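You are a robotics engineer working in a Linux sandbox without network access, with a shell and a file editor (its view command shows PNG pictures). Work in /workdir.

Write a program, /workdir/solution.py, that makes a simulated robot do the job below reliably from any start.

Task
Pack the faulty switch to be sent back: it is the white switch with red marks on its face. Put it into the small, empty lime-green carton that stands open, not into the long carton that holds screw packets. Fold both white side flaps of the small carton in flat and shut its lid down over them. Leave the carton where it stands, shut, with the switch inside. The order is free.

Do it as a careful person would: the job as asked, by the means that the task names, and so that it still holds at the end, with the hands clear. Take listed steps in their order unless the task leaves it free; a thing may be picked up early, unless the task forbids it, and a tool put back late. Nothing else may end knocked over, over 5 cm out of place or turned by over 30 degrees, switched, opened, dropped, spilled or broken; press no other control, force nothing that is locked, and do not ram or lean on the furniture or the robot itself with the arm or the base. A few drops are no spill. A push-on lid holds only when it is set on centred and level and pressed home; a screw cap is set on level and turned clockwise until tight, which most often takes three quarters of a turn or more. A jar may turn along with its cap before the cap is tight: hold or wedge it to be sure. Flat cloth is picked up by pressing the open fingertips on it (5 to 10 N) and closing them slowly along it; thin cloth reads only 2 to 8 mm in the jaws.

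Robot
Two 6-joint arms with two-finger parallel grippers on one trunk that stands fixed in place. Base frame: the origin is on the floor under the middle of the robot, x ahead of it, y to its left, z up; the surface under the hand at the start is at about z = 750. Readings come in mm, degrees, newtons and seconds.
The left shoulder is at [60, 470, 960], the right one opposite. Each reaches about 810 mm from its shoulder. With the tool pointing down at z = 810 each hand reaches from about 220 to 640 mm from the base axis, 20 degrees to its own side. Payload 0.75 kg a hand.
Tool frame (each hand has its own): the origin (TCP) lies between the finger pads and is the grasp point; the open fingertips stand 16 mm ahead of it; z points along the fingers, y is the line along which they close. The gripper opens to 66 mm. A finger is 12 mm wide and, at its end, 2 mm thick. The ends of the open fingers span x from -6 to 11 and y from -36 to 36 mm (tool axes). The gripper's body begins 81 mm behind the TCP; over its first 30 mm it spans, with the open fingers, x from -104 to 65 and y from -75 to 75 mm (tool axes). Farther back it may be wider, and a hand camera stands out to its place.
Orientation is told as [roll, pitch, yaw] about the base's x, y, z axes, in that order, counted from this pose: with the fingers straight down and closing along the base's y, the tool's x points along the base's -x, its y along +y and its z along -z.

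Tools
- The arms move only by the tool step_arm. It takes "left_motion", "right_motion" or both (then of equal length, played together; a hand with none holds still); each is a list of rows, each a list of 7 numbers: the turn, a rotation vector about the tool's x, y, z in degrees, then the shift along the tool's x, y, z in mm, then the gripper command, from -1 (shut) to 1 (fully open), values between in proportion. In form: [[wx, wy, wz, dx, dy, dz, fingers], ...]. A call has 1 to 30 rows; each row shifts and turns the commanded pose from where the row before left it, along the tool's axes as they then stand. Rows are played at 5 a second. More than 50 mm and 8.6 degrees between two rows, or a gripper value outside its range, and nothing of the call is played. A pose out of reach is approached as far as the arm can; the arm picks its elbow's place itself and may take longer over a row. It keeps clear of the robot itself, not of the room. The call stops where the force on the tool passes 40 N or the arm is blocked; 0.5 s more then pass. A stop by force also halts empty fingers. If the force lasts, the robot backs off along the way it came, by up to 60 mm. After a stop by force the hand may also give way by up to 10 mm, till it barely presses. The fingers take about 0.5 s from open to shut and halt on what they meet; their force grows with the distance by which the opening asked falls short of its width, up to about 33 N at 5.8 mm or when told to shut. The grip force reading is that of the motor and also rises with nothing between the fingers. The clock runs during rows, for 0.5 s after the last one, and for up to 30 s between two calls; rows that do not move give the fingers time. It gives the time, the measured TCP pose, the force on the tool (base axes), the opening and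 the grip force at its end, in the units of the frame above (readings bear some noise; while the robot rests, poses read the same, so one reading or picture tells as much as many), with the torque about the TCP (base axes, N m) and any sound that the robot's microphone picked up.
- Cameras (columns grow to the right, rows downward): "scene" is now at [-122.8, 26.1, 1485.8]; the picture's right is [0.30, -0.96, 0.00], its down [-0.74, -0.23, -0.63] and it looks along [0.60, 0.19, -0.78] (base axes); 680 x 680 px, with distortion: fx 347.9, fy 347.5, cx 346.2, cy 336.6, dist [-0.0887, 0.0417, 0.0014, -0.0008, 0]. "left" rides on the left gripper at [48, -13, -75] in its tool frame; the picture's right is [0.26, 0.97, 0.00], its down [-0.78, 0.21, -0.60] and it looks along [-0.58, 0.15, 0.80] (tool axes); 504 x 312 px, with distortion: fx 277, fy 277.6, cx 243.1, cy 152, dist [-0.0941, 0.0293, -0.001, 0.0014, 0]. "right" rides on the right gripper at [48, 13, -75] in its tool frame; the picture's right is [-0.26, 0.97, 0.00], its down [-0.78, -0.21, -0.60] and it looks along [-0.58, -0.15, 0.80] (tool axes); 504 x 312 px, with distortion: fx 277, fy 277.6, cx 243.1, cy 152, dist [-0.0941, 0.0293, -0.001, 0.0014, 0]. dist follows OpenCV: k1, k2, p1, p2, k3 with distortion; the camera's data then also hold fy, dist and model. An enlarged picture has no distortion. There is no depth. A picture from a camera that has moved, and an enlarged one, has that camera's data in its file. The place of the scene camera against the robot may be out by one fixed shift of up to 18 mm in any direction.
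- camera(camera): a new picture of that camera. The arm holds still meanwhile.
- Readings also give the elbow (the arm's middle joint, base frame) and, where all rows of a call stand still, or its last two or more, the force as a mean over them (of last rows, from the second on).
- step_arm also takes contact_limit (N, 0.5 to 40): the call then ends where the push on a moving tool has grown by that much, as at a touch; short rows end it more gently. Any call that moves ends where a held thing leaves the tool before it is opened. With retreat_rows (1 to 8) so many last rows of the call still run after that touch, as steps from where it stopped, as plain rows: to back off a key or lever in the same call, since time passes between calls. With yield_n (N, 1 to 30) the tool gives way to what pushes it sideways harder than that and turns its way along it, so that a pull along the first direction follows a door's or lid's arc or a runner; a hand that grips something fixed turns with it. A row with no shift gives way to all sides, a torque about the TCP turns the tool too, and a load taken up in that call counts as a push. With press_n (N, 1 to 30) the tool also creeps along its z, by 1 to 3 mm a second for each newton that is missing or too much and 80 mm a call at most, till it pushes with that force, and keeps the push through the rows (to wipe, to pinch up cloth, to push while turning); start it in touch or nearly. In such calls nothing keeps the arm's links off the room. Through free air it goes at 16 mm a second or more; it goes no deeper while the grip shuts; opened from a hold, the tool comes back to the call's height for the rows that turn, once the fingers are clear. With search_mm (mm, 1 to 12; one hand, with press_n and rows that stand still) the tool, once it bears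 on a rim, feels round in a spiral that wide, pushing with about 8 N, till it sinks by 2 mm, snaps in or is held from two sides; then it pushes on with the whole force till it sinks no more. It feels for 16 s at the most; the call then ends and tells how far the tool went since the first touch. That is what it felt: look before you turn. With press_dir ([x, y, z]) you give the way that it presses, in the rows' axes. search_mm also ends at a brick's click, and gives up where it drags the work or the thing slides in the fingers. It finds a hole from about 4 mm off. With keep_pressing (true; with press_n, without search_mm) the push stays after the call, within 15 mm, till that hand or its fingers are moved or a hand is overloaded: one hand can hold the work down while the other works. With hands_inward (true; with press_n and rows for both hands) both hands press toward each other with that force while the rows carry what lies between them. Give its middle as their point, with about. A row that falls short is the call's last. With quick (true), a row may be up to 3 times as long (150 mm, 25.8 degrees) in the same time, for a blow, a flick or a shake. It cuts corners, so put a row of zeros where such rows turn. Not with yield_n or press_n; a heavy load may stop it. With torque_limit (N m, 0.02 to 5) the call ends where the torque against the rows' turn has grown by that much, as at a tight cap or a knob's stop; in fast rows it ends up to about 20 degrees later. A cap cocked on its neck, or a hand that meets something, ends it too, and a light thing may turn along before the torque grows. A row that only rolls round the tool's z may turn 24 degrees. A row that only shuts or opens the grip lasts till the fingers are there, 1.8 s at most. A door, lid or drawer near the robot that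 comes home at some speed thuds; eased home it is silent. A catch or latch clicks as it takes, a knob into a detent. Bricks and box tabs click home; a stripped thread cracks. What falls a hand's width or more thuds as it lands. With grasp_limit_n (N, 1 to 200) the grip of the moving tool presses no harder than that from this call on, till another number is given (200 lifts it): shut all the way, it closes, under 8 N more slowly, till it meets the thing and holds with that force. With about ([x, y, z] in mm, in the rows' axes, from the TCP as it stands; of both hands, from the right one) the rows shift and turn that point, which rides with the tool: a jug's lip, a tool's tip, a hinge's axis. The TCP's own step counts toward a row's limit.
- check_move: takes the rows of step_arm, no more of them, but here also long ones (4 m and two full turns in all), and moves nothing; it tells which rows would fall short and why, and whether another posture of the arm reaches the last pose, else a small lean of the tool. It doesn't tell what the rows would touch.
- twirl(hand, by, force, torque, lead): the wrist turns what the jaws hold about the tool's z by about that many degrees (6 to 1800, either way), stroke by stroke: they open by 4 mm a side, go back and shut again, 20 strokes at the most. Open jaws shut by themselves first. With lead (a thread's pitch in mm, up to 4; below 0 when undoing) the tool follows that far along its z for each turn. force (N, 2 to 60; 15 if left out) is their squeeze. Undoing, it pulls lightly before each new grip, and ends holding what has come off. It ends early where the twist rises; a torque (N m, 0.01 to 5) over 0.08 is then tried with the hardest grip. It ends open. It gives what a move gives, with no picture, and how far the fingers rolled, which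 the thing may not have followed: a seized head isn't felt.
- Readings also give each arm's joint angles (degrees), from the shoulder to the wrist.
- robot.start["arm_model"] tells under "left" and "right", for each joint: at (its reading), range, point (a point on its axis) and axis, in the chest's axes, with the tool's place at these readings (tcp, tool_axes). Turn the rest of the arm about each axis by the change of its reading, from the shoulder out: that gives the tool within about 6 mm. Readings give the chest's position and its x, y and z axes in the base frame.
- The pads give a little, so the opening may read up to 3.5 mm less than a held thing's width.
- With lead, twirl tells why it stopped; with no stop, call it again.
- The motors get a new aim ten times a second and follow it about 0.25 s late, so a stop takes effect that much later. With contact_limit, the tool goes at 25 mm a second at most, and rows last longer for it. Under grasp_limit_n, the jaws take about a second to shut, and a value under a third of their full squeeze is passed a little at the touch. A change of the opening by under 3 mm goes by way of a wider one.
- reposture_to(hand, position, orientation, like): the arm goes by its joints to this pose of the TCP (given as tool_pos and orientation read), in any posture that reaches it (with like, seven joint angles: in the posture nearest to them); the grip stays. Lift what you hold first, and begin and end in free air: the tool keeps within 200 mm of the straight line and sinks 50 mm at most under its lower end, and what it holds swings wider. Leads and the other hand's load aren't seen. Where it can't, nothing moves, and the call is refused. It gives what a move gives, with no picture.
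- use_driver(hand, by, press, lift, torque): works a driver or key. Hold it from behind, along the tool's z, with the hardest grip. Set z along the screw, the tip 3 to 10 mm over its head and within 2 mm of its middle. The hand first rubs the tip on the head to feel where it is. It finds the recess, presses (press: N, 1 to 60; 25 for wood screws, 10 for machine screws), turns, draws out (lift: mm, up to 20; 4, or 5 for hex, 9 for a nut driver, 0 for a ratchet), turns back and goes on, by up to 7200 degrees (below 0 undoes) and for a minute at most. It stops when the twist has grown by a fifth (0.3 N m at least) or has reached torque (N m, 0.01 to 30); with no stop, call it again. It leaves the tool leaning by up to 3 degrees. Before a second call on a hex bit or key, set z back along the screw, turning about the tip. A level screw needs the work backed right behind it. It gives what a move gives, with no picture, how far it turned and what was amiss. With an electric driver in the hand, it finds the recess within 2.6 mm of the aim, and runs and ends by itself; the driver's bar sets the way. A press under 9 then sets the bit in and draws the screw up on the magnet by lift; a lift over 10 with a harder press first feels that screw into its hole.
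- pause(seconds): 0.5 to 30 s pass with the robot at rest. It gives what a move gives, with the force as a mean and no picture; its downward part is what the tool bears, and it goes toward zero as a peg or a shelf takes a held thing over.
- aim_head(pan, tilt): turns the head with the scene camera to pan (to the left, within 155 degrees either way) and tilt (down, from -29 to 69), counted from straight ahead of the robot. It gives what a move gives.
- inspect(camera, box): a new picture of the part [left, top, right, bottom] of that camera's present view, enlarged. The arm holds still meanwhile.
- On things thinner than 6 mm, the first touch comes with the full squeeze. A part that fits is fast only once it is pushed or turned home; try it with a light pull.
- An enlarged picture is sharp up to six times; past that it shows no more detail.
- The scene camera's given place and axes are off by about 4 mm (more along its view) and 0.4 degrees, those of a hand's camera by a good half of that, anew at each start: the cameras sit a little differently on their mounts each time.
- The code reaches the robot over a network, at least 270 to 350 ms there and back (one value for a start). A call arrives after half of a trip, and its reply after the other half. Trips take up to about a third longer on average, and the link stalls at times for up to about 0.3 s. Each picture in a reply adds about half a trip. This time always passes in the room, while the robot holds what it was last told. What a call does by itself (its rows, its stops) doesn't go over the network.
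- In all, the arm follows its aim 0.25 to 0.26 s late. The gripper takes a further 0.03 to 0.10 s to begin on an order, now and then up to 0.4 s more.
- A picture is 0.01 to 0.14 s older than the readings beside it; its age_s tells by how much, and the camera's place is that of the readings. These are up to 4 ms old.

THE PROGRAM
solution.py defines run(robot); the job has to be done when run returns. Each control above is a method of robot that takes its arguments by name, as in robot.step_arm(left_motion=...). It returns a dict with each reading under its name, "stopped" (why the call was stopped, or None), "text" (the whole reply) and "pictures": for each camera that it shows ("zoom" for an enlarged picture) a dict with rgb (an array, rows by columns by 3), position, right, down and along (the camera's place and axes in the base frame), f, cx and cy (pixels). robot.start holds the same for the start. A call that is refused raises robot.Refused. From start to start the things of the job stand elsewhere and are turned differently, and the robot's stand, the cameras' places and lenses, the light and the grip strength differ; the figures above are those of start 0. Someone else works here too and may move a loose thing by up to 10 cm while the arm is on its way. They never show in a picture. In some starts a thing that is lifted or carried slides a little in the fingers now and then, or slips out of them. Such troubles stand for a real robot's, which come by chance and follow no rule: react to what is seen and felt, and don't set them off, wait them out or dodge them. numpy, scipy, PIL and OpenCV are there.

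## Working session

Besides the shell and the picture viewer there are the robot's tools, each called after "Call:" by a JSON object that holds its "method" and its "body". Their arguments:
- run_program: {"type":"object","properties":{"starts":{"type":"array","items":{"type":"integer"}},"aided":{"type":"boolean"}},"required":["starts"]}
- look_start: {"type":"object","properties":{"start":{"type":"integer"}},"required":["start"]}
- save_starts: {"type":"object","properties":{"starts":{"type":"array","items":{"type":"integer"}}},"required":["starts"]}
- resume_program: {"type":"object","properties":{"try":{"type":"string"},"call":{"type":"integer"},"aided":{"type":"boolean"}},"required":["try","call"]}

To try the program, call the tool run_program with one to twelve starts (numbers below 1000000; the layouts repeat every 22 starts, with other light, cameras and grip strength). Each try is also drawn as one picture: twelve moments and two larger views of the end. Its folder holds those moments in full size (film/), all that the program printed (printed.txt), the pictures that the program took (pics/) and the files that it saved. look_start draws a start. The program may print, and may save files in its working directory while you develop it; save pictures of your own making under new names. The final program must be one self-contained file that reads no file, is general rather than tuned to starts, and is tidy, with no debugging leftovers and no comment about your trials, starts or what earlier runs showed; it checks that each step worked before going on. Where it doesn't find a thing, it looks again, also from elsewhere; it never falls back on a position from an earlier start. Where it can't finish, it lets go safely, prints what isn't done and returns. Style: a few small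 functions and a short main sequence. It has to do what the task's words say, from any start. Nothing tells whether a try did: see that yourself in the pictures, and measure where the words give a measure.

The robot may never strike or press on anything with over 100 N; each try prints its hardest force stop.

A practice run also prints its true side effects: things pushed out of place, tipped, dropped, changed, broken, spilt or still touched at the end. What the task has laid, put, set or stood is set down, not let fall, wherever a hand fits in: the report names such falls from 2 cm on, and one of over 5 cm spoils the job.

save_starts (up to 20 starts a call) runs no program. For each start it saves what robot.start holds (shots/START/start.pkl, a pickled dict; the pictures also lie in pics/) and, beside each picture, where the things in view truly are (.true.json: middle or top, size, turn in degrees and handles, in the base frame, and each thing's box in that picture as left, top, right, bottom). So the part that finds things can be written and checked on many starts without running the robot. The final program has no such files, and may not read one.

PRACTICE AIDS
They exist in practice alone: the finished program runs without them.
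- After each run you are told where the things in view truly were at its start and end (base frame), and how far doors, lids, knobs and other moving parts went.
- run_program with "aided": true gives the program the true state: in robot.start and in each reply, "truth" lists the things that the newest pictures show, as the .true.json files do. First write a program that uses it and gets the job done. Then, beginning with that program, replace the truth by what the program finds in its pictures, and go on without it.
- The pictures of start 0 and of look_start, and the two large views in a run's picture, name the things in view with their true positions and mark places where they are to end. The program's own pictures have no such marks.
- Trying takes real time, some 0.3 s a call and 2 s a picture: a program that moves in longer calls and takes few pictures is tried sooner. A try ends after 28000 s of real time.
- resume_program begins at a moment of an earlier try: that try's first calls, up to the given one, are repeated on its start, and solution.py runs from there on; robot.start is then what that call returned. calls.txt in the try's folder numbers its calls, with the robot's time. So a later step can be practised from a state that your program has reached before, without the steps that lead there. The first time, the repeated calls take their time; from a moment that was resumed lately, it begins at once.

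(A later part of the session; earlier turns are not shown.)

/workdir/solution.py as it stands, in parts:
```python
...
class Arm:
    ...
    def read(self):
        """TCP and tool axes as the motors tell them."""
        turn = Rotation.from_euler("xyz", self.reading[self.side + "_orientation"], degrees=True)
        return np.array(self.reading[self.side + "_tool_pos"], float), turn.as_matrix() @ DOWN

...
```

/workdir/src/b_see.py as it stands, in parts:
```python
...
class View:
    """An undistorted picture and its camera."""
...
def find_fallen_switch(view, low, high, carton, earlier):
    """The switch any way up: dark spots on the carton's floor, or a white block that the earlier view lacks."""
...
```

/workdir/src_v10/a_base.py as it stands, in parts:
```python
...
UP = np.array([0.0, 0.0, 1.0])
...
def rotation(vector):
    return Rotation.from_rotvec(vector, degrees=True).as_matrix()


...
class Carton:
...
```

Call:
{"method": "run_program", "body": {"starts": [2,0], "aided": true}}

```text
start 2: the program ran to its end; ended at 304 s after 104 calls; force stops 0; side effects: none; picture: runs/040_start2/film.png
truly, at the start (base frame, mm): red-crossed returned switch middle [254.0, -483.0, 758.0], turned -30.0 degrees; small lime carton middle [360.0, -111.0, 782.0], turned -75.0 degrees; small lime carton left flap middle [336.0, 7.0, 838.0], turned to 130.0 degrees (shut 0.0, open 175.0); small lime carton right flap middle [398.0, -225.0, 838.0], turned to 130.0 degrees (shut 0.0, open 175.0); small lime carton lid middle [463.0, -83.0, 870.0], turned to 130.2 degrees (shut 0.0, open 170.0); blue bottle cap middle [345.0, 111.0, 758.0], turned -90.0 degrees; piano switch rocker middle [254.0, -483.0, 769.0], turned to 0.0 degrees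 (shut 0.0, open 10.0); clear wrapper middle [534.0, -175.0, 754.0], its own corners [[563.0, -232.0, 752.0], [580.0, -133.0, 752.0], [510.0, -117.0, 755.0], [485.0, -213.0, 752.0]], 98% lying open; wrapped screw packet middle [616.0, -326.0, 757.0], its own corners [[634.0, -341.0, 757.0], [625.0, -304.0, 756.0], [597.0, -311.0, 757.0], [607.0, -348.0, 757.0]], 100% lying open; piano switch rocker middle [629.0, -377.0, 771.0], turned to 0.0 degrees (shut 0.0, open 10.0); clear switch sleeve middle [624.0, -358.0, 761.0], its own corners [[660.0, -409.0, 762.0], [628.0, -294.0, 759.0], [589.0, -304.0, 759.0], [619.0, -420.0, 762.0]], 83% lying open; clear wrapper middle [554.0, 117.0, 755.0], its own corners [[495.0, 136.0, 753.0], [565.0, 54.0, 753.0], [614.0, 100.0, 755.0], [546.0, 178.0, 757.0]], 98% lying open; wrapped piano switch middle [629.0, -377.0, 761.0], turned 105.0 degrees; blanking plate middle [518.0, -565.0, 782.0], turned -97.0 degrees; blanking plate middle [454.0, -576.0, 768.0], turned 180.0 degrees; wrapped screw packet middle [649.0, -245.0, 757.0], its own corners [[643.0, -222.0, 756.0], [628.0, -258.0, 756.0], [655.0, -269.0, 757.0], [668.0, -233.0, 757.0]], 100% lying open
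truly, at the end (base frame, mm): red-crossed returned switch middle [373.0, -78.0, 760.0], turned -162.0 degrees; small lime carton middle [359.0, -104.0, 782.0], turned -75.0 degrees; small lime carton left flap middle [335.0, 14.0, 838.0], turned to 130.2 degrees (shut 0.0, open 175.0); small lime carton right flap middle [383.0, -167.0, 813.0], turned to -0.0 degrees (shut 0.0, open 175.0); small lime carton lid middle [462.0, -77.0, 870.0], turned to 130.6 degrees (shut 0.0, open 170.0); blanking plate middle [454.0, -576.0, 768.0], turned 180.0 degrees; blanking plate middle [518.0, -565.0, 782.0], turned -97.0 degrees; spare phone middle [314.0, -618.0, 755.0], turned -82.0 degrees; blanking plate middle [503.0, -573.0, 766.0], turned 37.0 degrees; blanking plate middle [506.0, -600.0, 765.0], turned -180.0 degrees; blanking plate middle [542.0, -561.0, 764.0], turned -96.0 degrees; green bottle cap middle [491.0, -638.0, 762.0], turned -90.0 degrees; red tester power switch middle [290.0, 755.0, 807.0], turned to -7.0 degrees (shut -7.0, open 7.0); earbud case lid middle [399.0, -718.0, 774.0], turned to -0.0 degrees (shut 0.0, open 100.0); fennel sachet middle [505.0, -639.0, 754.0], its own corners [[464.0, -604.0, 754.0], [464.0, -674.0, 754.0], [545.0, -674.0, 754.0], [545.0, -604.0, 754.0]], 100% lying open; blanking plate middle [576.0, -589.0, 774.0], turned 152.0 degrees
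truly, parts that move: small lime carton left flap turns from 0 (shut) to 175 (open) degrees: 130 at the start, 130 to 130.2 on the way, 130.2 at the end; small lime carton right flap turns from 0 (shut) to 175 (open) degrees: 130 at the start, -0 to 130 on the way, -0 at the end; small lime carton lid turns from 0 (shut) to 170 (open) degrees: 130.2 at the start, 130.2 to 130.6 on the way, 130.6 at the end; piano switch rocker turns from 0 (shut) to 10 (open) degrees: 0 at the start, 0 to 0 on the way, 0 at the end; piano switch rocker turns from 0 (shut) to 10 (open) degrees: 0 at the start, 0 to 0 on the way, 0 at the end; piano switch rocker turns from 0 (shut) to 10 (open) degrees: 0 at the start, 0 to 0 on the way, 0 at the end; earbud case lid turns from 0 (shut) to 100 (open) degrees: -0 at the start, -0 to -0 on the way, -0 at the end; red tester power switch turns from -7 (shut) to 7 (open) degrees: -7 at the start, -7 to -7 on the way, -7 at the end
Setback: practice drop
True

start 0: the program ran to its end; ended at 305 s after 105 calls; force stops 0; side effects: none; picture: runs/040_start0/film.png
truly, at the start (base frame, mm): red-crossed returned switch middle [292.0, -86.0, 758.0], turned 73.0 degrees; small lime carton middle [394.0, 218.0, 784.0], turned 76.0 degrees; small lime carton left flap middle [358.0, 103.0, 839.0], turned to 130.2 degrees (shut 0.0, open 175.0); small lime carton right flap middle [415.0, 337.0, 839.0], turned to 130.0 degrees (shut 0.0, open 175.0); small lime carton lid middle [289.0, 244.0, 869.0], turned to 130.4 degrees (shut 0.0, open 170.0); piano switch rocker middle [292.0, -86.0, 769.0], turned to 0.0 degrees (shut 0.0, open 10.0); blue bottle cap middle [345.0, 399.0, 758.0], turned -90.0 degrees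; green card scrap middle [510.0, -16.0, 753.0], its own corners [[481.0, 0.0, 753.0], [516.0, -49.0, 753.0], [539.0, -32.0, 752.0], [504.0, 16.0, 754.0]], 100% lying open; clear wrapper middle [534.0, -125.0, 754.0], its own corners [[563.0, -182.0, 752.0], [580.0, -83.0, 752.0], [510.0, -67.0, 755.0], [485.0, -164.0, 752.0]], 98% lying open; clear wrapper middle [554.0, 166.0, 755.0], its own corners [[495.0, 186.0, 753.0], [565.0, 104.0, 753.0], [614.0, 150.0, 755.0], [546.0, 227.0, 757.0]], 98% lying open; clear wrapper middle [598.0, 61.0, 755.0], its own corners [[552.0, 36.0, 752.0], [626.0, 18.0, 764.0], [645.0, 82.0, 752.0], [567.0, 105.0, 754.0]], 95% lying open; clear wrapper middle [583.0, 360.0, 757.0], its own corners [[529.0, 375.0, 755.0], [583.0, 305.0, 755.0], [638.0, 345.0, 762.0], [585.0, 415.0, 758.0]], 100% lying open; clear wrapper middle [549.0, 264.0, 756.0], its own corners [[491.0, 238.0, 756.0], [597.0, 223.0, 753.0], [607.0, 289.0, 760.0], [502.0, 307.0, 753.0]], 100% lying open
truly, at the end (base frame, mm): red-crossed returned switch middle [401.0, 248.0, 762.0], turned -103.0 degrees; small lime carton middle [393.0, 218.0, 784.0], turned 76.0 degrees; small lime carton left flap middle [370.0, 156.0, 814.0], turned to -0.0 degrees (shut 0.0, open 175.0); small lime carton right flap middle [414.0, 337.0, 839.0], turned to 130.2 degrees (shut 0.0, open 175.0); small lime carton lid middle [288.0, 244.0, 869.0], turned to 130.8 degrees (shut 0.0, open 170.0); blanking plate middle [454.0, -526.0, 768.0], turned 180.0 degrees; blue bottle cap middle [345.0, 399.0, 758.0], turned -90.0 degrees; blanking plate middle [518.0, -515.0, 782.0], turned -97.0 degrees; spare phone middle [314.0, -568.0, 755.0], turned -82.0 degrees; blanking plate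 middle [503.0, -523.0, 766.0], turned 37.0 degrees; blanking plate middle [505.0, -550.0, 765.0], turned -180.0 degrees; green bottle cap middle [491.0, -588.0, 762.0], turned -90.0 degrees; earbud case lid middle [399.0, -668.0, 774.0], turned to -0.0 degrees (shut 0.0, open 100.0); blanking plate middle [542.0, -511.0, 764.0], turned -97.0 degrees; fennel sachet middle [504.0, -589.0, 754.0], its own corners [[464.0, -554.0, 754.0], [464.0, -624.0, 754.0], [545.0, -624.0, 754.0], [545.0, -554.0, 754.0]], 100% lying open; earbud case middle [399.0, -667.0, 760.0], turned -42.0 degrees
truly, parts that move: small lime carton left flap turns from 0 (shut) to 175 (open) degrees: 130.2 at the start, -0 to 130.2 on the way, -0 at the end; small lime carton right flap turns from 0 (shut) to 175 (open) degrees: 130 at the start, 130 to 130.2 on the way, 130.2 at the end; small lime carton lid turns from 0 (shut) to 170 (open) degrees: 130.4 at the start, 130.4 to 130.8 on the way, 130.8 at the end; piano switch rocker turns from 0 (shut) to 10 (open) degrees: 0 at the start, 0 to 0 on the way, 0 at the end; red tester power switch turns from -7 (shut) to 7 (open) degrees: -7 at the start, -7 to -7 on the way, -7 at the end; earbud case lid turns from 0 (shut) to 100 (open) degrees: -0 at the start, -0 to -0 on the way, -0 at the end; piano switch rocker turns from 0 (shut) to 10 (open) degrees: 0 at the start, 0 to 0 on the way, 0 at the end; piano switch rocker turns from 0 (shut) to 10 (open) degrees: 0 at the start, 0 to 0 on the way, 0 at the end
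Setback: practice drop
True
```

```bash
cd /workdir && cat > /tmp/v4.py <<'EOF'
import json,sys,glob
from PIL import Image
exec(open('src/a_base.py').read()); exec(open('src/b_see.py').read())
def note(k,*a): pass
def load(p):
    d=json.load(open(p+'.json')); d['rgb']=np.array(Image.open(p+'.png').convert('RGB')); return d
c=Carton(np.array([360.,-111,750]),rotation(-75*UP),(130,0,130))
e=View(load('runs/039_start2/pics/005_scene'))
p=np.array([385,-300.,750])
for n in ('110_zoom','111_zoom','120_right'):
    print(n,find_fallen_switch(View(load('runs/039_start2/pics/'+n)),p-215,p+215,c,e))
EOF
python3 /tmp/v4.py; ./final.sh; python3 -m pyflakes solution.py 2>&1 | head; python3 - <<'EOF'
import ast,re
s=open('/workdir/solution.py').read(); t=ast.parse(s)
names=set()
for n in ast.walk(t):
    if isinstance(n,(ast.FunctionDef,ast.ClassDef)): names.add(n.name)
    if isinstance(n,ast.Name) and isinstance(n.ctx,ast.Store): names.add(n.id)
    if isinstance(n,ast.Attribute) and isinstance(n.ctx,ast.Store): names.add(n.attr)
    if isinstance(n,ast.alias): names.add(n.asname or n.name)
print([n for n in names if len(re.findall(r'\b'+re.escape(n)+r'\b',s))<2])
print(max((n.end_lineno-n.lineno+1,n.name) for n in ast.walk(t) if isinstance(n,ast.FunctionDef)))
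EOF
grep -n "#" solution.py | head -20; rm -rf src_v11; cp -r src src_v11; cp solution.py final_v11.py; python3 - <<'EOF'
import random
random.seed(1224)
used=set()
order=list(range(22)); random.shuffle(order)
print([22*random.randrange(1000,45000)+k for k in order])
EOF
```

```text
110_zoom Switch(foot=array([ 410.5769 , -348.38458,  750.     ], dtype=float32), yaw=np.float32(-67.380135))
111_zoom Switch(foot=array([ 410.7253 , -348.99536,  750.     ], dtype=float32), yaw=np.float32(-67.01127))
120_right Switch(foot=array([ 401.84595, -337.00494,  750.     ], dtype=float32), yaw=np.float32(-66.370605))
1176 solution.py
python3.13: No module named pyflakes
['run']
(33, 'find_marked_plate')
48:# ---------------------------------------------------------------- the carton's shape
128:# ---------------------------------------------------------------- seeing
508:# ---------------------------------------------------------------- moving
771:# ---------------------------------------------------------------- choosing poses
964:# ---------------------------------------------------------------- the job
[419175, 685242, 942944, 200265, 34022, 68813, 617305, 541966, 760040, 107618, 825080, 617435, 105681, 107380, 584628, 426481, 228751, 883269, 88155, 713714, 778210, 452653]
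```

Call:
{"method": "run_program", "body": {"starts": [419175,685242,942944,200265,34022,68813,617305,541966,760040,107618,825080]}}

```text
start 419175: the program ran to its end; ended at 279 s after 143 calls; force stops 0; side effects: none; picture: runs/041_start419175/film.png
truly, at the start (base frame, mm): red-crossed returned switch middle [383.0, 56.0, 758.0], turned 83.0 degrees; small lime carton middle [411.0, 244.0, 782.0], turned -165.0 degrees; small lime carton left flap middle [529.0, 268.0, 838.0], turned to 130.0 degrees (shut 0.0, open 175.0); small lime carton right flap middle [297.0, 206.0, 838.0], turned to 130.3 degrees (shut 0.0, open 175.0); small lime carton lid middle [438.0, 141.0, 870.0], turned to 130.1 degrees (shut 0.0, open 170.0); blanking plate middle [504.0, -526.0, 768.0], turned 180.0 degrees; spare phone middle [364.0, -568.0, 755.0], turned -82.0 degrees; blanking plate middle [568.0, -515.0, 782.0], turned -97.0 degrees; blanking plate middle [553.0, -523.0, 766.0], turned 37.0 degrees; blanking plate middle [556.0, -550.0, 765.0], turned -180.0 degrees; green bottle cap middle [541.0, -588.0, 762.0], turned -90.0 degrees; earbud case lid middle [449.0, -668.0, 774.0], turned to -0.0 degrees (shut 0.0, open 100.0); blanking plate middle [592.0, -511.0, 764.0], turned -96.0 degrees; earbud case middle [449.0, -666.0, 760.0], turned -42.0 degrees; fennel sachet middle [555.0, -589.0, 754.0], its own corners [[514.0, -554.0, 754.0], [514.0, -624.0, 754.0], [595.0, -624.0, 754.0], [595.0, -554.0, 754.0]], 100% lying open; blanking plate middle [626.0, -539.0, 774.0], turned 152.0 degrees
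truly, at the end (base frame, mm): red-crossed returned switch middle [410.0, 240.0, 760.0], turned -80.0 degrees; small lime carton middle [410.0, 243.0, 782.0], turned -165.0 degrees; small lime carton left flap middle [476.0, 253.0, 813.0], turned to -0.0 degrees (shut 0.0, open 175.0); small lime carton right flap middle [348.0, 220.0, 813.0], turned to -0.0 degrees (shut 0.0, open 175.0); small lime carton lid middle [408.0, 250.0, 815.0], turned to -0.0 degrees (shut 0.0, open 170.0); blue bottle cap middle [395.0, 454.0, 758.0], turned -90.0 degrees; spare phone middle [364.0, -568.0, 755.0], turned -82.0 degrees; blanking plate middle [504.0, -526.0, 768.0], turned 180.0 degrees; blanking plate middle [568.0, -515.0, 782.0], turned -97.0 degrees; earbud case lid middle [449.0, -668.0, 774.0], turned to -0.0 degrees (shut 0.0, open 100.0); blanking plate middle [553.0, -523.0, 766.0], turned 37.0 degrees; blanking plate middle [556.0, -550.0, 765.0], turned -180.0 degrees; earbud case middle [449.0, -666.0, 760.0], turned -42.0 degrees; green bottle cap middle [541.0, -588.0, 762.0], turned -90.0 degrees; piano switch rocker middle [410.0, 240.0, 771.0], turned to 0.0 degrees (shut 0.0, open 10.0); blanking plate middle [592.0, -511.0, 764.0], turned -96.0 degrees
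truly, parts that move: small lime carton left flap turns from 0 (shut) to 175 (open) degrees: 130 at the start, -0 to 130.1 on the way, -0 at the end; small lime carton right flap turns from 0 (shut) to 175 (open) degrees: 130.3 at the start, -0 to 130.5 on the way, -0 at the end; small lime carton lid turns from 0 (shut) to 170 (open) degrees: 130.1 at the start, -0 to 130.9 on the way, -0 at the end; earbud case lid turns from 0 (shut) to 100 (open) degrees: -0 at the start, -0 to -0 on the way, -0 at the end; piano switch rocker turns from 0 (shut) to 10 (open) degrees: 0 at the start, 0 to 0 on the way, 0 at the end; red tester power switch turns from -7 (shut) to 7 (open) degrees: -7 at the start, -7 to -7 on the way, -7 at the end; piano switch rocker turns from 0 (shut) to 10 (open) degrees: 0 at the start, 0 to 0 on the way, 0 at the end; piano switch rocker turns from 0 (shut) to 10 (open) degrees: 0 at the start, 0 to 0 on the way, 0 at the end
Done: the switch is in the carton, with the flaps folded in and the lid shut.

start 685242: the program ran to its end; ended at 367 s after 170 calls; force stops 0; side effects: none; picture: runs/041_start685242/film.png
truly, at the start (base frame, mm): red-crossed returned switch middle [399.0, -169.0, 758.0], turned -154.0 degrees; small lime carton middle [368.0, 114.0, 782.0], turned 115.0 degrees; small lime carton left flap middle [413.0, 3.0, 838.0], turned to 130.0 degrees (shut 0.0, open 175.0); small lime carton right flap middle [311.0, 219.0, 838.0], turned to 130.0 degrees (shut 0.0, open 175.0); small lime carton lid middle [272.0, 68.0, 870.0], turned to 130.2 degrees (shut 0.0, open 170.0); piano switch rocker middle [399.0, -169.0, 769.0], turned to 0.0 degrees (shut 0.0, open 10.0); green card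 scrap middle [510.0, -66.0, 753.0], its own corners [[481.0, -50.0, 753.0], [516.0, -99.0, 753.0], [539.0, -82.0, 752.0], [504.0, -34.0, 754.0]], 100% lying open; clear wrapper middle [534.0, -175.0, 754.0], its own corners [[563.0, -232.0, 752.0], [580.0, -133.0, 752.0], [510.0, -117.0, 755.0], [485.0, -214.0, 752.0]], 98% lying open; clear wrapper middle [549.0, 214.0, 756.0], its own corners [[491.0, 188.0, 756.0], [597.0, 173.0, 753.0], [607.0, 239.0, 760.0], [502.0, 257.0, 753.0]], 100% lying open; clear wrapper middle [598.0, 11.0, 755.0], its own corners [[552.0, -14.0, 752.0], [626.0, -32.0, 764.0], [645.0, 32.0, 752.0], [567.0, 55.0, 754.0]], 95% lying open; clear wrapper middle [554.0, 116.0, 755.0], its own corners [[495.0, 136.0, 753.0], [565.0, 54.0, 753.0], [614.0, 100.0, 755.0], [546.0, 177.0, 757.0]], 98% lying open; blue bottle cap middle [345.0, 453.0, 758.0], turned -90.0 degrees; clear wrapper middle [583.0, 310.0, 757.0], its own corners [[529.0, 325.0, 755.0], [583.0, 255.0, 755.0], [638.0, 295.0, 762.0], [585.0, 365.0, 758.0]], 100% lying open; piano switch rocker middle [659.0, -66.0, 771.0], turned to 0.0 degrees (shut 0.0, open 10.0); wrapped piano switch middle [659.0, -66.0, 761.0], turned -35.0 degrees; clear switch sleeve middle [675.0, -77.0, 761.0], its own corners [[614.0, -61.0, 762.0], [712.0, -129.0, 757.0], [736.0, -95.0, 757.0], [639.0, -26.0, 762.0]], 85% lying open
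truly, at the end (base frame, mm): red-crossed returned switch middle [374.0, 113.0, 760.0], turned 25.0 degrees; small lime carton middle [370.0, 112.0, 782.0], turned 115.0 degrees; small lime carton left flap middle [392.0, 49.0, 813.0], turned to 0.0 degrees (shut 0.0, open 175.0); small lime carton right flap middle [335.0, 169.0, 813.0], turned to 0.0 degrees (shut 0.0, open 175.0); small lime carton lid middle [377.0, 115.0, 815.0], turned to -0.0 degrees (shut 0.0, open 170.0); blue bottle cap middle [345.0, 453.0, 758.0], turned -90.0 degrees; blanking plate middle [454.0, -576.0, 768.0], turned 180.0 degrees; spare phone middle [314.0, -618.0, 755.0], turned -82.0 degrees; blanking plate middle [518.0, -565.0, 782.0], turned -97.0 degrees; blanking plate middle [503.0, -573.0, 766.0], turned 37.0 degrees; blanking plate middle [505.0, -600.0, 765.0], turned -180.0 degrees; blanking plate middle [542.0, -561.0, 764.0], turned -97.0 degrees; green bottle cap middle [491.0, -638.0, 762.0], turned -90.0 degrees; earbud case lid middle [399.0, -718.0, 774.0], turned to -0.0 degrees (shut 0.0, open 100.0); red tester power switch middle [290.0, 755.0, 807.0], turned to -7.0 degrees (shut -7.0, open 7.0); fennel sachet middle [504.0, -639.0, 754.0], its own corners [[464.0, -604.0, 754.0], [464.0, -674.0, 754.0], [545.0, -674.0, 754.0], [545.0, -604.0, 754.0]], 100% lying open
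truly, parts that move: small lime carton left flap turns from 0 (shut) to 175 (open) degrees: 130 at the start, -0 to 130.1 on the way, 0 at the end; small lime carton right flap turns from 0 (shut) to 175 (open) degrees: 130 at the start, -0 to 130.2 on the way, 0 at the end; small lime carton lid turns from 0 (shut) to 170 (open) degrees: 130.2 at the start, -0 to 130.8 on the way, -0 at the end; piano switch rocker turns from 0 (shut) to 10 (open) degrees: 0 at the start, 0 to 0 on the way, 0 at the end; piano switch rocker turns from 0 (shut) to 10 (open) degrees: 0 at the start, 0 to 0 on the way, 0 at the end; earbud case lid turns from 0 (shut) to 100 (open) degrees: -0 at the start, -0 to -0 on the way, -0 at the end; red tester power switch turns from -7 (shut) to 7 (open) degrees: -7 at the start, -7 to -7 on the way, -7 at the end; piano switch rocker turns from 0 (shut) to 10 (open) degrees: 0 at the start, 0 to 0 on the way, 0 at the end
Done: the switch is in the carton, with the flaps folded in and the lid shut.

start 942944: the program ran to its end; ended at 242 s after 123 calls; force stops 1, the hardest at 40 N; side effects: none; picture: runs/041_start942944/film.png
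truly, at the start (base frame, mm): red-crossed returned switch middle [254.0, -483.0, 758.0], turned -30.0 degrees; small lime carton middle [360.0, -111.0, 782.0], turned -75.0 degrees; small lime carton left flap middle [336.0, 7.0, 838.0], turned to 130.0 degrees (shut 0.0, open 175.0); small lime carton right flap middle [398.0, -225.0, 838.0], turned to 130.0 degrees (shut 0.0, open 175.0); small lime carton lid middle [463.0, -83.0, 870.0], turned to 130.2 degrees (shut 0.0, open 170.0); blue bottle cap middle [345.0, 111.0, 758.0], turned -90.0 degrees; clear wrapper middle [554.0, 117.0, 755.0], its own corners [[495.0, 136.0, 753.0], [565.0, 54.0, 753.0], [614.0, 100.0, 755.0], [546.0, 178.0, 757.0]], 98% lying open; clear wrapper middle [534.0, -175.0, 754.0], its own corners [[563.0, -232.0, 752.0], [580.0, -133.0, 752.0], [510.0, -117.0, 755.0], [485.0, -213.0, 752.0]], 98% lying open; piano switch rocker middle [254.0, -483.0, 769.0], turned to 0.0 degrees (shut 0.0, open 10.0); clear wrapper middle [549.0, 214.0, 756.0], its own corners [[491.0, 188.0, 756.0], [597.0, 173.0, 753.0], [607.0, 239.0, 760.0], [502.0, 257.0, 753.0]], 100% lying open
truly, at the end (base frame, mm): red-crossed returned switch middle [342.0, -110.0, 760.0], turned -160.0 degrees; small lime carton middle [350.0, -107.0, 782.0], turned -78.0 degrees; small lime carton left flap middle [343.0, -40.0, 813.0], turned to -0.0 degrees (shut 0.0, open 175.0); small lime carton right flap middle [371.0, -170.0, 813.0], turned to -0.0 degrees (shut 0.0, open 175.0); small lime carton lid middle [343.0, -108.0, 815.0], turned to -0.0 degrees (shut 0.0, open 170.0); blanking plate middle [454.0, -576.0, 768.0], turned 180.0 degrees; spare phone middle [314.0, -618.0, 755.0], turned -82.0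 degrees; blanking plate middle [518.0, -565.0, 782.0], turned -97.0 degrees; blanking plate middle [503.0, -573.0, 766.0], turned 37.0 degrees; blanking plate middle [506.0, -600.0, 765.0], turned -180.0 degrees; blanking plate middle [542.0, -561.0, 764.0], turned -96.0 degrees; green bottle cap middle [491.0, -638.0, 762.0], turned -90.0 degrees; earbud case lid middle [399.0, -718.0, 774.0], turned to -0.0 degrees (shut 0.0, open 100.0); red tester power switch middle [290.0, 755.0, 807.0], turned to -7.0 degrees (shut -7.0, open 7.0); fennel sachet middle [505.0, -639.0, 754.0], its own corners [[464.0, -604.0, 754.0], [464.0, -674.0, 754.0], [545.0, -674.0, 754.0], [545.0, -604.0, 754.0]], 100% lying open; blanking plate middle [576.0, -589.0, 774.0], turned 152.0 degrees
truly, parts that move: small lime carton left flap turns from 0 (shut) to 175 (open) degrees: 130 at the start, -0 to 130.1 on the way, -0 at the end; small lime carton right flap turns from 0 (shut) to 175 (open) degrees: 130 at the start, -0 to 130.2 on the way, -0 at the end; small lime carton lid turns from 0 (shut) to 170 (open) degrees: 130.2 at the start, -0 to 130.7 on the way, -0 at the end; piano switch rocker turns from 0 (shut) to 10 (open) degrees: 0 at the start, 0 to 0 on the way, 0 at the end; earbud case lid turns from 0 (shut) to 100 (open) degrees: -0 at the start, -0 to -0 on the way, -0 at the end; red tester power switch turns from -7 (shut) to 7 (open) degrees: -7 at the start, -7 to -7 on the way, -7 at the end; piano switch rocker turns from 0 (shut) to 10 (open) degrees: 0 at the start, 0 to 0 on the way, 0 at the end; piano switch rocker turns from 0 (shut) to 10 (open) degrees: 0 at the start, 0 to 0 on the way, 0 at the end
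Setback: the left arm was stopped in row 1 (left hand): the force on the tool passed its limit at 40 N (the readings are from after the stop); the commanded pose is now the measured one
Done: the switch is in the carton, with the flaps folded in and the lid shut.

start 200265: the program ran to its end; ended at 299 s after 139 calls; force stops 0; side effects: none; picture: runs/041_start200265/film.png
truly, at the start (base frame, mm): red-crossed returned switch middle [297.0, -282.0, 758.0], turned -72.0 degrees; small lime carton middle [307.0, -93.0, 782.0], turned 70.0 degrees; small lime carton left flap middle [260.0, -204.0, 838.0], turned to 130.0 degrees (shut 0.0, open 175.0); small lime carton right flap middle [341.0, 22.0, 838.0], turned to 130.0 degrees (shut 0.0, open 175.0); small lime carton lid middle [207.0, -57.0, 870.0], turned to 130.2 degrees (shut 0.0, open 170.0); blanking plate middle [468.0, -565.0, 782.0], turned -97.0 degrees; blanking plate middle [404.0, -576.0, 768.0], turned 180.0 degrees; blanking plate middle [453.0, -573.0, 766.0], turned 37.0 degrees; green card scrap middle [460.0, -66.0, 753.0], its own corners [[431.0, -50.0, 753.0], [466.0, -99.0, 753.0], [489.0, -82.0, 752.0], [454.0, -34.0, 754.0]], 100% lying open; blanking plate middle [492.0, -561.0, 764.0], turned -97.0 degrees; piano switch rocker middle [297.0, -282.0, 769.0], turned to 0.0 degrees (shut 0.0, open 10.0); piano switch rocker middle [579.0, -377.0, 771.0], turned to 0.0 degrees (shut 0.0, open 10.0); blanking plate middle [455.0, -600.0, 765.0], turned -180.0 degrees; wrapped piano switch middle [579.0, -377.0, 761.0], turned 105.0 degrees; blanking plate middle [526.0, -589.0, 774.0], turned 152.0 degrees; clear switch sleeve middle [574.0, -358.0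, 761.0], its own corners [[610.0, -409.0, 762.0], [578.0, -294.0, 759.0], [539.0, -304.0, 759.0], [569.0, -420.0, 762.0]], 83% lying open
truly, at the end (base frame, mm): small lime carton middle [310.0, -89.0, 782.0], turned 70.0 degrees; small lime carton left flap middle [282.0, -149.0, 813.0], turned to 0.0 degrees (shut 0.0, open 175.0); small lime carton right flap middle [326.0, -24.0, 813.0], turned to 0.0 degrees (shut 0.0, open 175.0); small lime carton lid middle [317.0, -92.0, 815.0], turned to -0.0 degrees (shut 0.0, open 170.0); blanking plate middle [404.0, -576.0, 768.0], turned 180.0 degrees; blanking plate middle [468.0, -565.0, 782.0], turned -97.0 degrees; blanking plate middle [453.0, -573.0, 766.0], turned 37.0 degrees; blanking plate middle [455.0, -600.0, 765.0], turned -180.0 degrees; blanking plate middle [492.0, -561.0, 764.0], turned -97.0 degrees; spare phone middle [264.0, -618.0, 755.0], turned -82.0 degrees; green bottle cap middle [441.0, -638.0, 762.0], turned -90.0 degrees; blanking plate middle [526.0, -589.0, 774.0], turned 152.0 degrees; socket insert middle [521.0, -578.0, 760.0], turned 7.0 degrees; torn-open carton middle [562.0, 500.0, 753.0], its own corners [[431.0, 404.0, 754.0], [686.0, 396.0, 757.0], [693.0, 595.0, 752.0], [438.0, 604.0, 754.0]], 100% lying open; fennel sachet middle [454.0, -639.0, 754.0], its own corners [[414.0, -604.0, 754.0], [414.0, -674.0, 754.0], [495.0, -674.0, 754.0], [495.0, -604.0, 754.0]], 100% lying open; torn-open carton middle [570.0, 530.0, 756.0], its own corners [[442.0, 629.0, 760.0], [504.0, 383.0, 763.0], [698.0, 431.0, 765.0], [636.0, 677.0, 759.0]], 100% lying open
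truly, parts that move: small lime carton left flap turns from 0 (shut) to 175 (open) degrees: 130 at the start, 0 to 130.1 on the way, 0 at the end; small lime carton right flap turns from 0 (shut) to 175 (open) degrees: 130 at the start, -0 to 130.2 on the way, 0 at the end; small lime carton lid turns from 0 (shut) to 170 (open) degrees: 130.2 at the start, -0 to 130.9 on the way, -0 at the end; piano switch rocker turns from 0 (shut) to 10 (open) degrees: 0 at the start, 0 to 0 on the way, 0 at the end; piano switch rocker turns from 0 (shut) to 10 (open) degrees: 0 at the start, 0 to 0 on the way, 0 at the end; piano switch rocker turns from 0 (shut) to 10 (open) degrees: 0 at the start, 0 to 0 on the way, 0 at the end; red tester power switch turns from -7 (shut) to 7 (open) degrees: -7 at the start, -7 to -7 on the way, -7 at the end; piano switch rocker turns from 0 (shut) to 10 (open) degrees: 0 at the start, 0 to 0 on the way, 0 at the end
Done: the switch is in the carton, with the flaps folded in and the lid shut.

start 34022: the program ran to its end; ended at 239 s after 127 calls; force stops 0; side effects: none; picture: runs/041_start34022/film.png
truly, at the start (base frame, mm): red-crossed returned switch middle [436.0, -199.0, 758.0], turned -95.0 degrees; small lime carton middle [360.0, 81.0, 782.0], turned -3.0 degrees; small lime carton left flap middle [240.0, 93.0, 838.0], turned to 130.0 degrees (shut 0.0, open 175.0); small lime carton right flap middle [480.0, 82.0, 838.0], turned to 130.0 degrees (shut 0.0, open 175.0); small lime carton lid middle [365.0, 187.0, 870.0], turned to 130.2 degrees (shut 0.0, open 170.0); piano switch rocker middle [436.0, -199.0, 769.0], turned to 0.0 degrees (shut 0.0, open 10.0); blue bottle cap middle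 [375.0, 360.0, 758.0], turned -90.0 degrees; clear wrapper middle [534.0, -75.0, 754.0], its own corners [[563.0, -132.0, 752.0], [580.0, -33.0, 752.0], [510.0, -17.0, 755.0], [485.0, -113.0, 752.0]], 98% lying open; green card scrap middle [510.0, 34.0, 753.0], its own corners [[481.0, 50.0, 753.0], [516.0, 2.0, 753.0], [539.0, 18.0, 752.0], [504.0, 66.0, 754.0]], 100% lying open; clear wrapper middle [554.0, 217.0, 755.0], its own corners [[495.0, 236.0, 753.0], [565.0, 154.0, 753.0], [614.0, 200.0, 755.0], [546.0, 278.0, 757.0]], 98% lying open; clear wrapper middle [549.0, 314.0, 756.0], its own corners [[491.0, 288.0, 756.0], [597.0, 273.0, 753.0], [607.0, 339.0, 760.0], [502.0, 357.0, 753.0]], 100% lying open; wrapped screw packet middle [616.0, -226.0, 757.0], its own corners [[634.0, -241.0, 757.0], [625.0, -204.0, 756.0], [597.0, -211.0, 757.0], [607.0, -248.0, 757.0]], 100% lying open; wrapped screw packet middle [649.0, -145.0, 757.0], its own corners [[643.0, -122.0, 756.0], [628.0, -158.0, 756.0], [655.0, -169.0, 757.0], [668.0, -133.0, 757.0]], 100% lying open; piano switch rocker middle [667.0, -96.0, 771.0], turned to 0.0 degrees (shut 0.0, open 10.0); clear switch sleeve middle [660.0, -114.0, 761.0], its own corners [[660.0, -52.0, 762.0], [620.0, -165.0, 759.0], [658.0, -179.0, 759.0], [700.0, -66.0, 762.0]], 84% lying open; clear switch sleeve middle [624.0, -258.0, 761.0], its own corners [[660.0, -309.0, 762.0], [628.0, -194.0, 759.0], [589.0, -204.0, 759.0], [619.0, -320.0, 762.0]], 83% lying open
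truly, at the end (base frame, mm): red-crossed returned switch middle [357.0, 67.0, 760.0], turned 90.0 degrees; small lime carton middle [360.0, 79.0, 782.0], turned -3.0 degrees; small lime carton left flap middle [294.0, 89.0, 813.0], turned to -0.0 degrees (shut 0.0, open 175.0); small lime carton right flap middle [427.0, 82.0, 813.0], turned to 0.0 degrees (shut 0.0, open 175.0); small lime carton lid middle [360.0, 72.0, 815.0], turned to -0.0 degrees (shut 0.0, open 170.0); spare phone middle [314.0, -518.0, 755.0], turned -82.0 degrees; blanking plate middle [454.0, -476.0, 768.0], turned 180.0 degrees; blue bottle cap middle [375.0, 360.0, 758.0], turned -90.0 degrees; earbud case lid middle [399.0, -618.0, 774.0], turned to -0.0 degrees (shut 0.0, open 100.0); blanking plate middle [518.0, -465.0, 782.0], turned -97.0 degrees; earbud case middle [399.0, -616.0, 760.0], turned -42.0 degrees; green bottle cap middle [491.0, -538.0, 762.0], turned -90.0 degrees; blanking plate middle [503.0, -473.0, 766.0], turned 37.0 degrees; blanking plate middle [506.0, -500.0, 765.0], turned -180.0 degrees; fennel sachet middle [505.0, -539.0, 754.0], its own corners [[464.0, -504.0, 754.0], [464.0, -574.0, 754.0], [545.0, -574.0, 754.0], [545.0, -504.0, 754.0]], 100% lying open; blanking plate middle [542.0, -461.0, 764.0], turned -96.0 degrees
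truly, parts that move: small lime carton left flap turns from 0 (shut) to 175 (open) degrees: 130 at the start, -0 to 130 on the way, -0 at the end; small lime carton right flap turns from 0 (shut) to 175 (open) degrees: 130 at the start, -0 to 130.2 on the way, 0 at the end; small lime carton lid turns from 0 (shut) to 170 (open) degrees: 130.2 at the start, 0 to 130.7 on the way, -0 at the end; piano switch rocker turns from 0 (shut) to 10 (open) degrees: 0 at the start, 0 to 0 on the way, 0 at the end; piano switch rocker turns from 0 (shut) to 10 (open) degrees: 0 at the start, 0 to 0 on the way, 0 at the end; earbud case lid turns from 0 (shut) to 100 (open) degrees: -0 at the start, -0 to -0 on the way, -0 at the end; piano switch rocker turns from 0 (shut) to 10 (open) degrees: 0 at the start, 0 to 0 on the way, 0 at the end; piano switch rocker turns from 0 (shut) to 10 (open) degrees: 0 at the start, 0 to 0 on the way, 0 at the end
Done: the switch is in the carton, with the flaps folded in and the lid shut.

start 68813: the program ran to its end; ended at 255 s after 141 calls; force stops 0; side effects: none; picture: runs/041_start68813/film.png
truly, at the start (base frame, mm): red-crossed returned switch middle [481.0, -346.0, 758.0], turned -141.0 degrees; small lime carton middle [358.0, -120.0, 782.0], turned 33.0 degrees; small lime carton left flap middle [254.0, -180.0, 838.0], turned to 130.0 degrees (shut 0.0, open 175.0); small lime carton right flap middle [454.0, -48.0, 838.0], turned to 130.0 degrees (shut 0.0, open 175.0); small lime carton lid middle [299.0, -31.0, 870.0], turned to 130.2 degrees (shut 0.0, open 170.0); piano switch rocker middle [481.0, -346.0, 769.0], turned to 0.0 degrees (shut 0.0, open 10.0); blue bottle cap middle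 [395.0, 215.0, 758.0], turned -90.0 degrees; blanking plate middle [504.0, -526.0, 768.0], turned 180.0 degrees; spare phone middle [364.0, -568.0, 755.0], turned -82.0 degrees; blanking plate middle [568.0, -515.0, 782.0], turned -97.0 degrees; blanking plate middle [553.0, -523.0, 766.0], turned 37.0 degrees; green card scrap middle [560.0, -16.0, 753.0], its own corners [[531.0, 0.0, 753.0], [566.0, -48.0, 753.0], [589.0, -32.0, 752.0], [554.0, 16.0, 754.0]], 100% lying open; blanking plate middle [556.0, -550.0, 765.0], turned -180.0 degrees; blanking plate middle [592.0, -511.0, 764.0], turned -96.0 degrees; green bottle cap middle [541.0, -588.0, 762.0], turned -90.0 degrees; earbud case lid middle [449.0, -668.0, 774.0], turned to -0.0 degrees (shut 0.0, open 100.0)
truly, at the end (base frame, mm): red-crossed returned switch middle [363.0, -126.0, 760.0], turned 122.0 degrees; small lime carton middle [356.0, -122.0, 782.0], turned 33.0 degrees; small lime carton left flap middle [296.0, -152.0, 813.0], turned to -0.0 degrees (shut 0.0, open 175.0); small lime carton right flap middle [408.0, -80.0, 813.0], turned to -0.0 degrees (shut 0.0, open 175.0); small lime carton lid middle [360.0, -128.0, 815.0], turned to -0.0 degrees (shut 0.0, open 170.0); spare phone middle [364.0, -568.0, 755.0], turned -82.0 degrees; blanking plate middle [504.0, -526.0, 768.0], turned 180.0 degrees; blanking plate middle [568.0, -515.0, 782.0], turned -97.0 degrees; blanking plate middle [553.0, -523.0, 766.0], turned 37.0 degrees; earbud case lid middle [449.0, -668.0, 774.0], turned to -0.0 degrees (shut 0.0, open 100.0); blanking plate middle [556.0, -550.0, 765.0], turned -180.0 degrees; green bottle cap middle [541.0, -588.0, 762.0], turned -90.0 degrees; earbud case middle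 [449.0, -666.0, 760.0], turned -42.0 degrees; blanking plate middle [592.0, -511.0, 764.0], turned -96.0 degrees; fennel sachet middle [555.0, -589.0, 754.0], its own corners [[514.0, -554.0, 754.0], [514.0, -624.0, 754.0], [595.0, -624.0, 754.0], [595.0, -554.0, 754.0]], 100% lying open; blue bottle cap middle [395.0, 215.0, 758.0], turned -90.0 degrees
truly, parts that move: small lime carton left flap turns from 0 (shut) to 175 (open) degrees: 130 at the start, -0 to 130.1 on the way, -0 at the end; small lime carton right flap turns from 0 (shut) to 175 (open) degrees: 130 at the start, -0 to 130.2 on the way, -0 at the end; small lime carton lid turns from 0 (shut) to 170 (open) degrees: 130.2 at the start, 0 to 130.8 on the way, -0 at the end; piano switch rocker turns from 0 (shut) to 10 (open) degrees: 0 at the start, 0 to 0 on the way, 0 at the end; earbud case lid turns from 0 (shut) to 100 (open) degrees: -0 at the start, -0 to -0 on the way, -0 at the end; red tester power switch turns from -7 (shut) to 7 (open) degrees: -7 at the start, -7 to -7 on the way, -7 at the end; piano switch rocker turns from 0 (shut) to 10 (open) degrees: 0 at the start, 0 to 0 on the way, 0 at the end; piano switch rocker turns from 0 (shut) to 10 (open) degrees: 0 at the start, 0 to 0 on the way, 0 at the end
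Done: the switch is in the carton, with the flaps folded in and the lid shut.

start 617305: the program ran to its end; ended at 268 s after 139 calls; force stops 0; side effects: none; picture: runs/041_start617305/film.png
truly, at the start (base frame, mm): red-crossed returned switch middle [401.0, -210.0, 758.0], turned -37.0 degrees; small lime carton middle [331.0, -34.0, 782.0], turned 32.0 degrees; small lime carton left flap middle [225.0, -91.0, 838.0], turned to 130.0 degrees (shut 0.0, open 175.0); small lime carton right flap middle [429.0, 35.0, 838.0], turned to 130.0 degrees (shut 0.0, open 175.0); small lime carton lid middle [275.0, 57.0, 870.0], turned to 130.2 degrees (shut 0.0, open 170.0); piano switch rocker middle [401.0, -210.0, 769.0], turned to 0.0 degrees (shut 0.0, open 10.0); blue bottle cap middle [345.0, 177.0, 758.0], turned -90.0 degrees; green card scrap middle [510.0, 34.0, 753.0], its own corners [[481.0, 50.0, 753.0], [516.0, 2.0, 753.0], [539.0, 18.0, 752.0], [504.0, 66.0, 754.0]], 100% lying open; clear wrapper middle [534.0, -75.0, 754.0], its own corners [[563.0, -132.0, 752.0], [580.0, -33.0, 752.0], [510.0, -17.0, 755.0], [485.0, -113.0, 752.0]], 98% lying open; clear wrapper middle [554.0, 217.0, 755.0], its own corners [[495.0, 236.0, 753.0], [565.0, 154.0, 753.0], [614.0, 200.0, 755.0], [546.0, 278.0, 757.0]], 98% lying open; wrapped screw packet middle [616.0, -226.0, 757.0], its own corners [[634.0, -241.0, 757.0], [625.0, -204.0, 756.0], [597.0, -211.0, 757.0], [607.0, -248.0, 757.0]], 100% lying open; piano switch rocker middle [629.0, -277.0, 771.0], turned to 0.0 degrees (shut 0.0, open 10.0); clear switch sleeve middle [624.0, -258.0, 761.0], its own corners [[660.0, -309.0, 762.0], [628.0, -194.0, 759.0], [589.0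, -204.0, 759.0], [619.0, -320.0, 762.0]], 83% lying open; clear wrapper middle [598.0, 111.0, 755.0], its own corners [[552.0, 86.0, 752.0], [626.0, 68.0, 764.0], [645.0, 132.0, 752.0], [567.0, 155.0, 754.0]], 95% lying open; wrapped piano switch middle [629.0, -277.0, 761.0], turned 105.0 degrees; blanking plate middle [454.0, -476.0, 768.0], turned 180.0 degrees
truly, at the end (base frame, mm): red-crossed returned switch middle [332.0, -48.0, 760.0], turned -57.0 degrees; small lime carton middle [325.0, -42.0, 782.0], turned 33.0 degrees; small lime carton left flap middle [265.0, -72.0, 813.0], turned to -0.0 degrees (shut 0.0, open 175.0); small lime carton right flap middle [377.0, -1.0, 813.0], turned to -0.0 degrees (shut 0.0, open 175.0); small lime carton lid middle [329.0, -48.0, 815.0], turned to -0.0 degrees (shut 0.0, open 170.0); blanking plate middle [454.0, -476.0, 768.0], turned 180.0 degrees; spare phone middle [314.0, -518.0, 755.0], turned -82.0 degrees; blanking plate middle [518.0, -465.0, 782.0], turned -97.0 degrees; earbud case lid middle [399.0, -618.0, 774.0], turned to -0.0 degrees (shut 0.0, open 100.0); blanking plate middle [503.0, -473.0, 766.0], turned 37.0 degrees; blanking plate middle [506.0, -500.0, 765.0], turned -180.0 degrees; green bottle cap middle [491.0, -538.0, 762.0], turned -90.0 degrees; earbud case middle [399.0, -616.0, 760.0], turned -42.0 degrees; fennel sachet middle [505.0, -539.0, 754.0], its own corners [[464.0, -504.0, 754.0], [464.0, -574.0, 754.0], [545.0, -574.0, 754.0], [545.0, -504.0, 754.0]], 100% lying open; blanking plate middle [542.0, -461.0, 764.0], turned -96.0 degrees; blanking plate middle [576.0, -489.0, 774.0], turned 152.0 degrees
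truly, parts that move: small lime carton left flap turns from 0 (shut) to 175 (open) degrees: 130 at the start, -0 to 130.1 on the way, -0 at the end; small lime carton right flap turns from 0 (shut) to 175 (open) degrees: 130 at the start, -0 to 130.2 on the way, -0 at the end; small lime carton lid turns from 0 (shut) to 170 (open) degrees: 130.2 at the start, -0 to 130.8 on the way, -0 at the end; piano switch rocker turns from 0 (shut) to 10 (open) degrees: 0 at the start, 0 to 0 on the way, 0 at the end; piano switch rocker turns from 0 (shut) to 10 (open) degrees: 0 at the start, 0 to 0 on the way, 0 at the end; earbud case lid turns from 0 (shut) to 100 (open) degrees: -0 at the start, -0 to -0 on the way, -0 at the end; piano switch rocker turns from 0 (shut) to 10 (open) degrees: 0 at the start, 0 to 0 on the way, 0 at the end; piano switch rocker turns from 0 (shut) to 10 (open) degrees: 0 at the start, 0 to 0 on the way, 0 at the end
Done: the switch is in the carton, with the flaps folded in and the lid shut.

start 541966: the program ran to its end; ended at 373 s after 175 calls; force stops 0; side effects: none; picture: runs/041_start541966/film.png
truly, at the start (base frame, mm): red-crossed returned switch middle [273.0, -228.0, 758.0], turned 103.0 degrees; small lime carton middle [338.0, 123.0, 782.0], turned 133.0 degrees; small lime carton left flap middle [414.0, 30.0, 838.0], turned to 130.0 degrees (shut 0.0, open 175.0); small lime carton right flap middle [252.0, 207.0, 838.0], turned to 130.0 degrees (shut 0.0, open 175.0); small lime carton lid middle [260.0, 51.0, 870.0], turned to 130.2 degrees (shut 0.0, open 170.0); piano switch rocker middle [273.0, -228.0, 769.0], turned to 0.0 degrees (shut 0.0, open 10.0); blue bottle cap middle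 [298.0, 310.0, 758.0], turned -90.0 degrees; clear wrapper middle [549.0, 264.0, 756.0], its own corners [[491.0, 238.0, 756.0], [597.0, 223.0, 753.0], [607.0, 289.0, 760.0], [502.0, 307.0, 753.0]], 100% lying open; clear wrapper middle [583.0, 360.0, 757.0], its own corners [[529.0, 375.0, 755.0], [583.0, 305.0, 755.0], [638.0, 345.0, 762.0], [585.0, 415.0, 758.0]], 100% lying open; green card scrap middle [510.0, -16.0, 753.0], its own corners [[481.0, 0.0, 753.0], [516.0, -49.0, 753.0], [539.0, -32.0, 752.0], [504.0, 16.0, 754.0]], 100% lying open; clear wrapper middle [534.0, -125.0, 754.0], its own corners [[563.0, -182.0, 752.0], [580.0, -83.0, 752.0], [510.0, -67.0, 755.0], [485.0, -164.0, 752.0]], 98% lying open; clear wrapper middle [554.0, 166.0, 755.0], its own corners [[495.0, 186.0, 753.0], [565.0, 104.0, 753.0], [614.0, 150.0, 755.0], [546.0, 227.0, 757.0]], 98% lying open; small brown card middle [635.0, 350.0, 753.0], its own corners [[488.0, 246.0, 753.0], [788.0, 255.0, 752.0], [781.0, 455.0, 752.0], [482.0, 446.0, 752.0]], 100% lying open; clear wrapper middle [660.0, 258.0, 756.0], its own corners [[646.0, 198.0, 755.0], [718.0, 253.0, 756.0], [672.0, 316.0, 767.0], [603.0, 268.0, 754.0]], 98% lying open
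truly, at the end (base frame, mm): red-crossed returned switch middle [346.0, 125.0, 760.0], turned -137.0 degrees; small lime carton middle [341.0, 122.0, 782.0], turned 132.0 degrees; small lime carton left flap middle [380.0, 68.0, 813.0], turned to 0.0 degrees (shut 0.0, open 175.0); small lime carton right flap middle [291.0, 167.0, 813.0], turned to 0.0 degrees (shut 0.0, open 175.0); small lime carton lid middle [346.0, 127.0, 815.0], turned to -0.0 degrees (shut 0.0, open 170.0); blanking plate middle [454.0, -526.0, 768.0], turned 180.0 degrees; spare phone middle [314.0, -568.0, 755.0], turned -82.0 degrees; blanking plate middle [518.0, -515.0, 782.0], turned -97.0 degrees; blanking plate middle [503.0, -523.0, 766.0], turned 37.0 degrees; blue bottle cap middle [298.0, 310.0, 758.0], turned -90.0 degrees; blanking plate middle [505.0, -550.0, 765.0], turned -180.0 degrees; green bottle cap middle [491.0, -588.0, 762.0], turned -90.0 degrees; earbud case lid middle [399.0, -668.0, 774.0], turned to -0.0 degrees (shut 0.0, open 100.0); blanking plate middle [542.0, -511.0, 764.0], turned -97.0 degrees; fennel sachet middle [504.0, -589.0, 754.0], its own corners [[464.0, -554.0, 754.0], [464.0, -624.0, 754.0], [545.0, -624.0, 754.0], [545.0, -554.0, 754.0]], 100% lying open; earbud case middle [399.0, -667.0, 760.0], turned -42.0 degrees
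truly, parts that move: small lime carton left flap turns from 0 (shut) to 175 (open) degrees: 130 at the start, -0 to 130.1 on the way, 0 at the end; small lime carton right flap turns from 0 (shut) to 175 (open) degrees: 130 at the start, -0 to 130.2 on the way, 0 at the end; small lime carton lid turns from 0 (shut) to 170 (open) degrees: 130.2 at the start, -0 to 130.8 on the way, -0 at the end; piano switch rocker turns from 0 (shut) to 10 (open) degrees: 0 at the start, 0 to 0 on the way, 0 at the end; earbud case lid turns from 0 (shut) to 100 (open) degrees: -0 at the start, -0 to -0 on the way, -0 at the end; piano switch rocker turns from 0 (shut) to 10 (open) degrees: 0 at the start, 0 to 0 on the way, -0 at the end; piano switch rocker turns from 0 (shut) to 10 (open) degrees: 0 at the start, 0 to 0 on the way, 0 at the end; piano switch rocker turns from 0 (shut) to 10 (open) degrees: 0 at the start, 0 to 0 on the way, 0 at the end
Done: the switch is in the carton, with the flaps folded in and the lid shut.

start 760040: the program ran to its end; ended at 272 s after 132 calls; force stops 0; side effects: none; picture: runs/041_start760040/film.png
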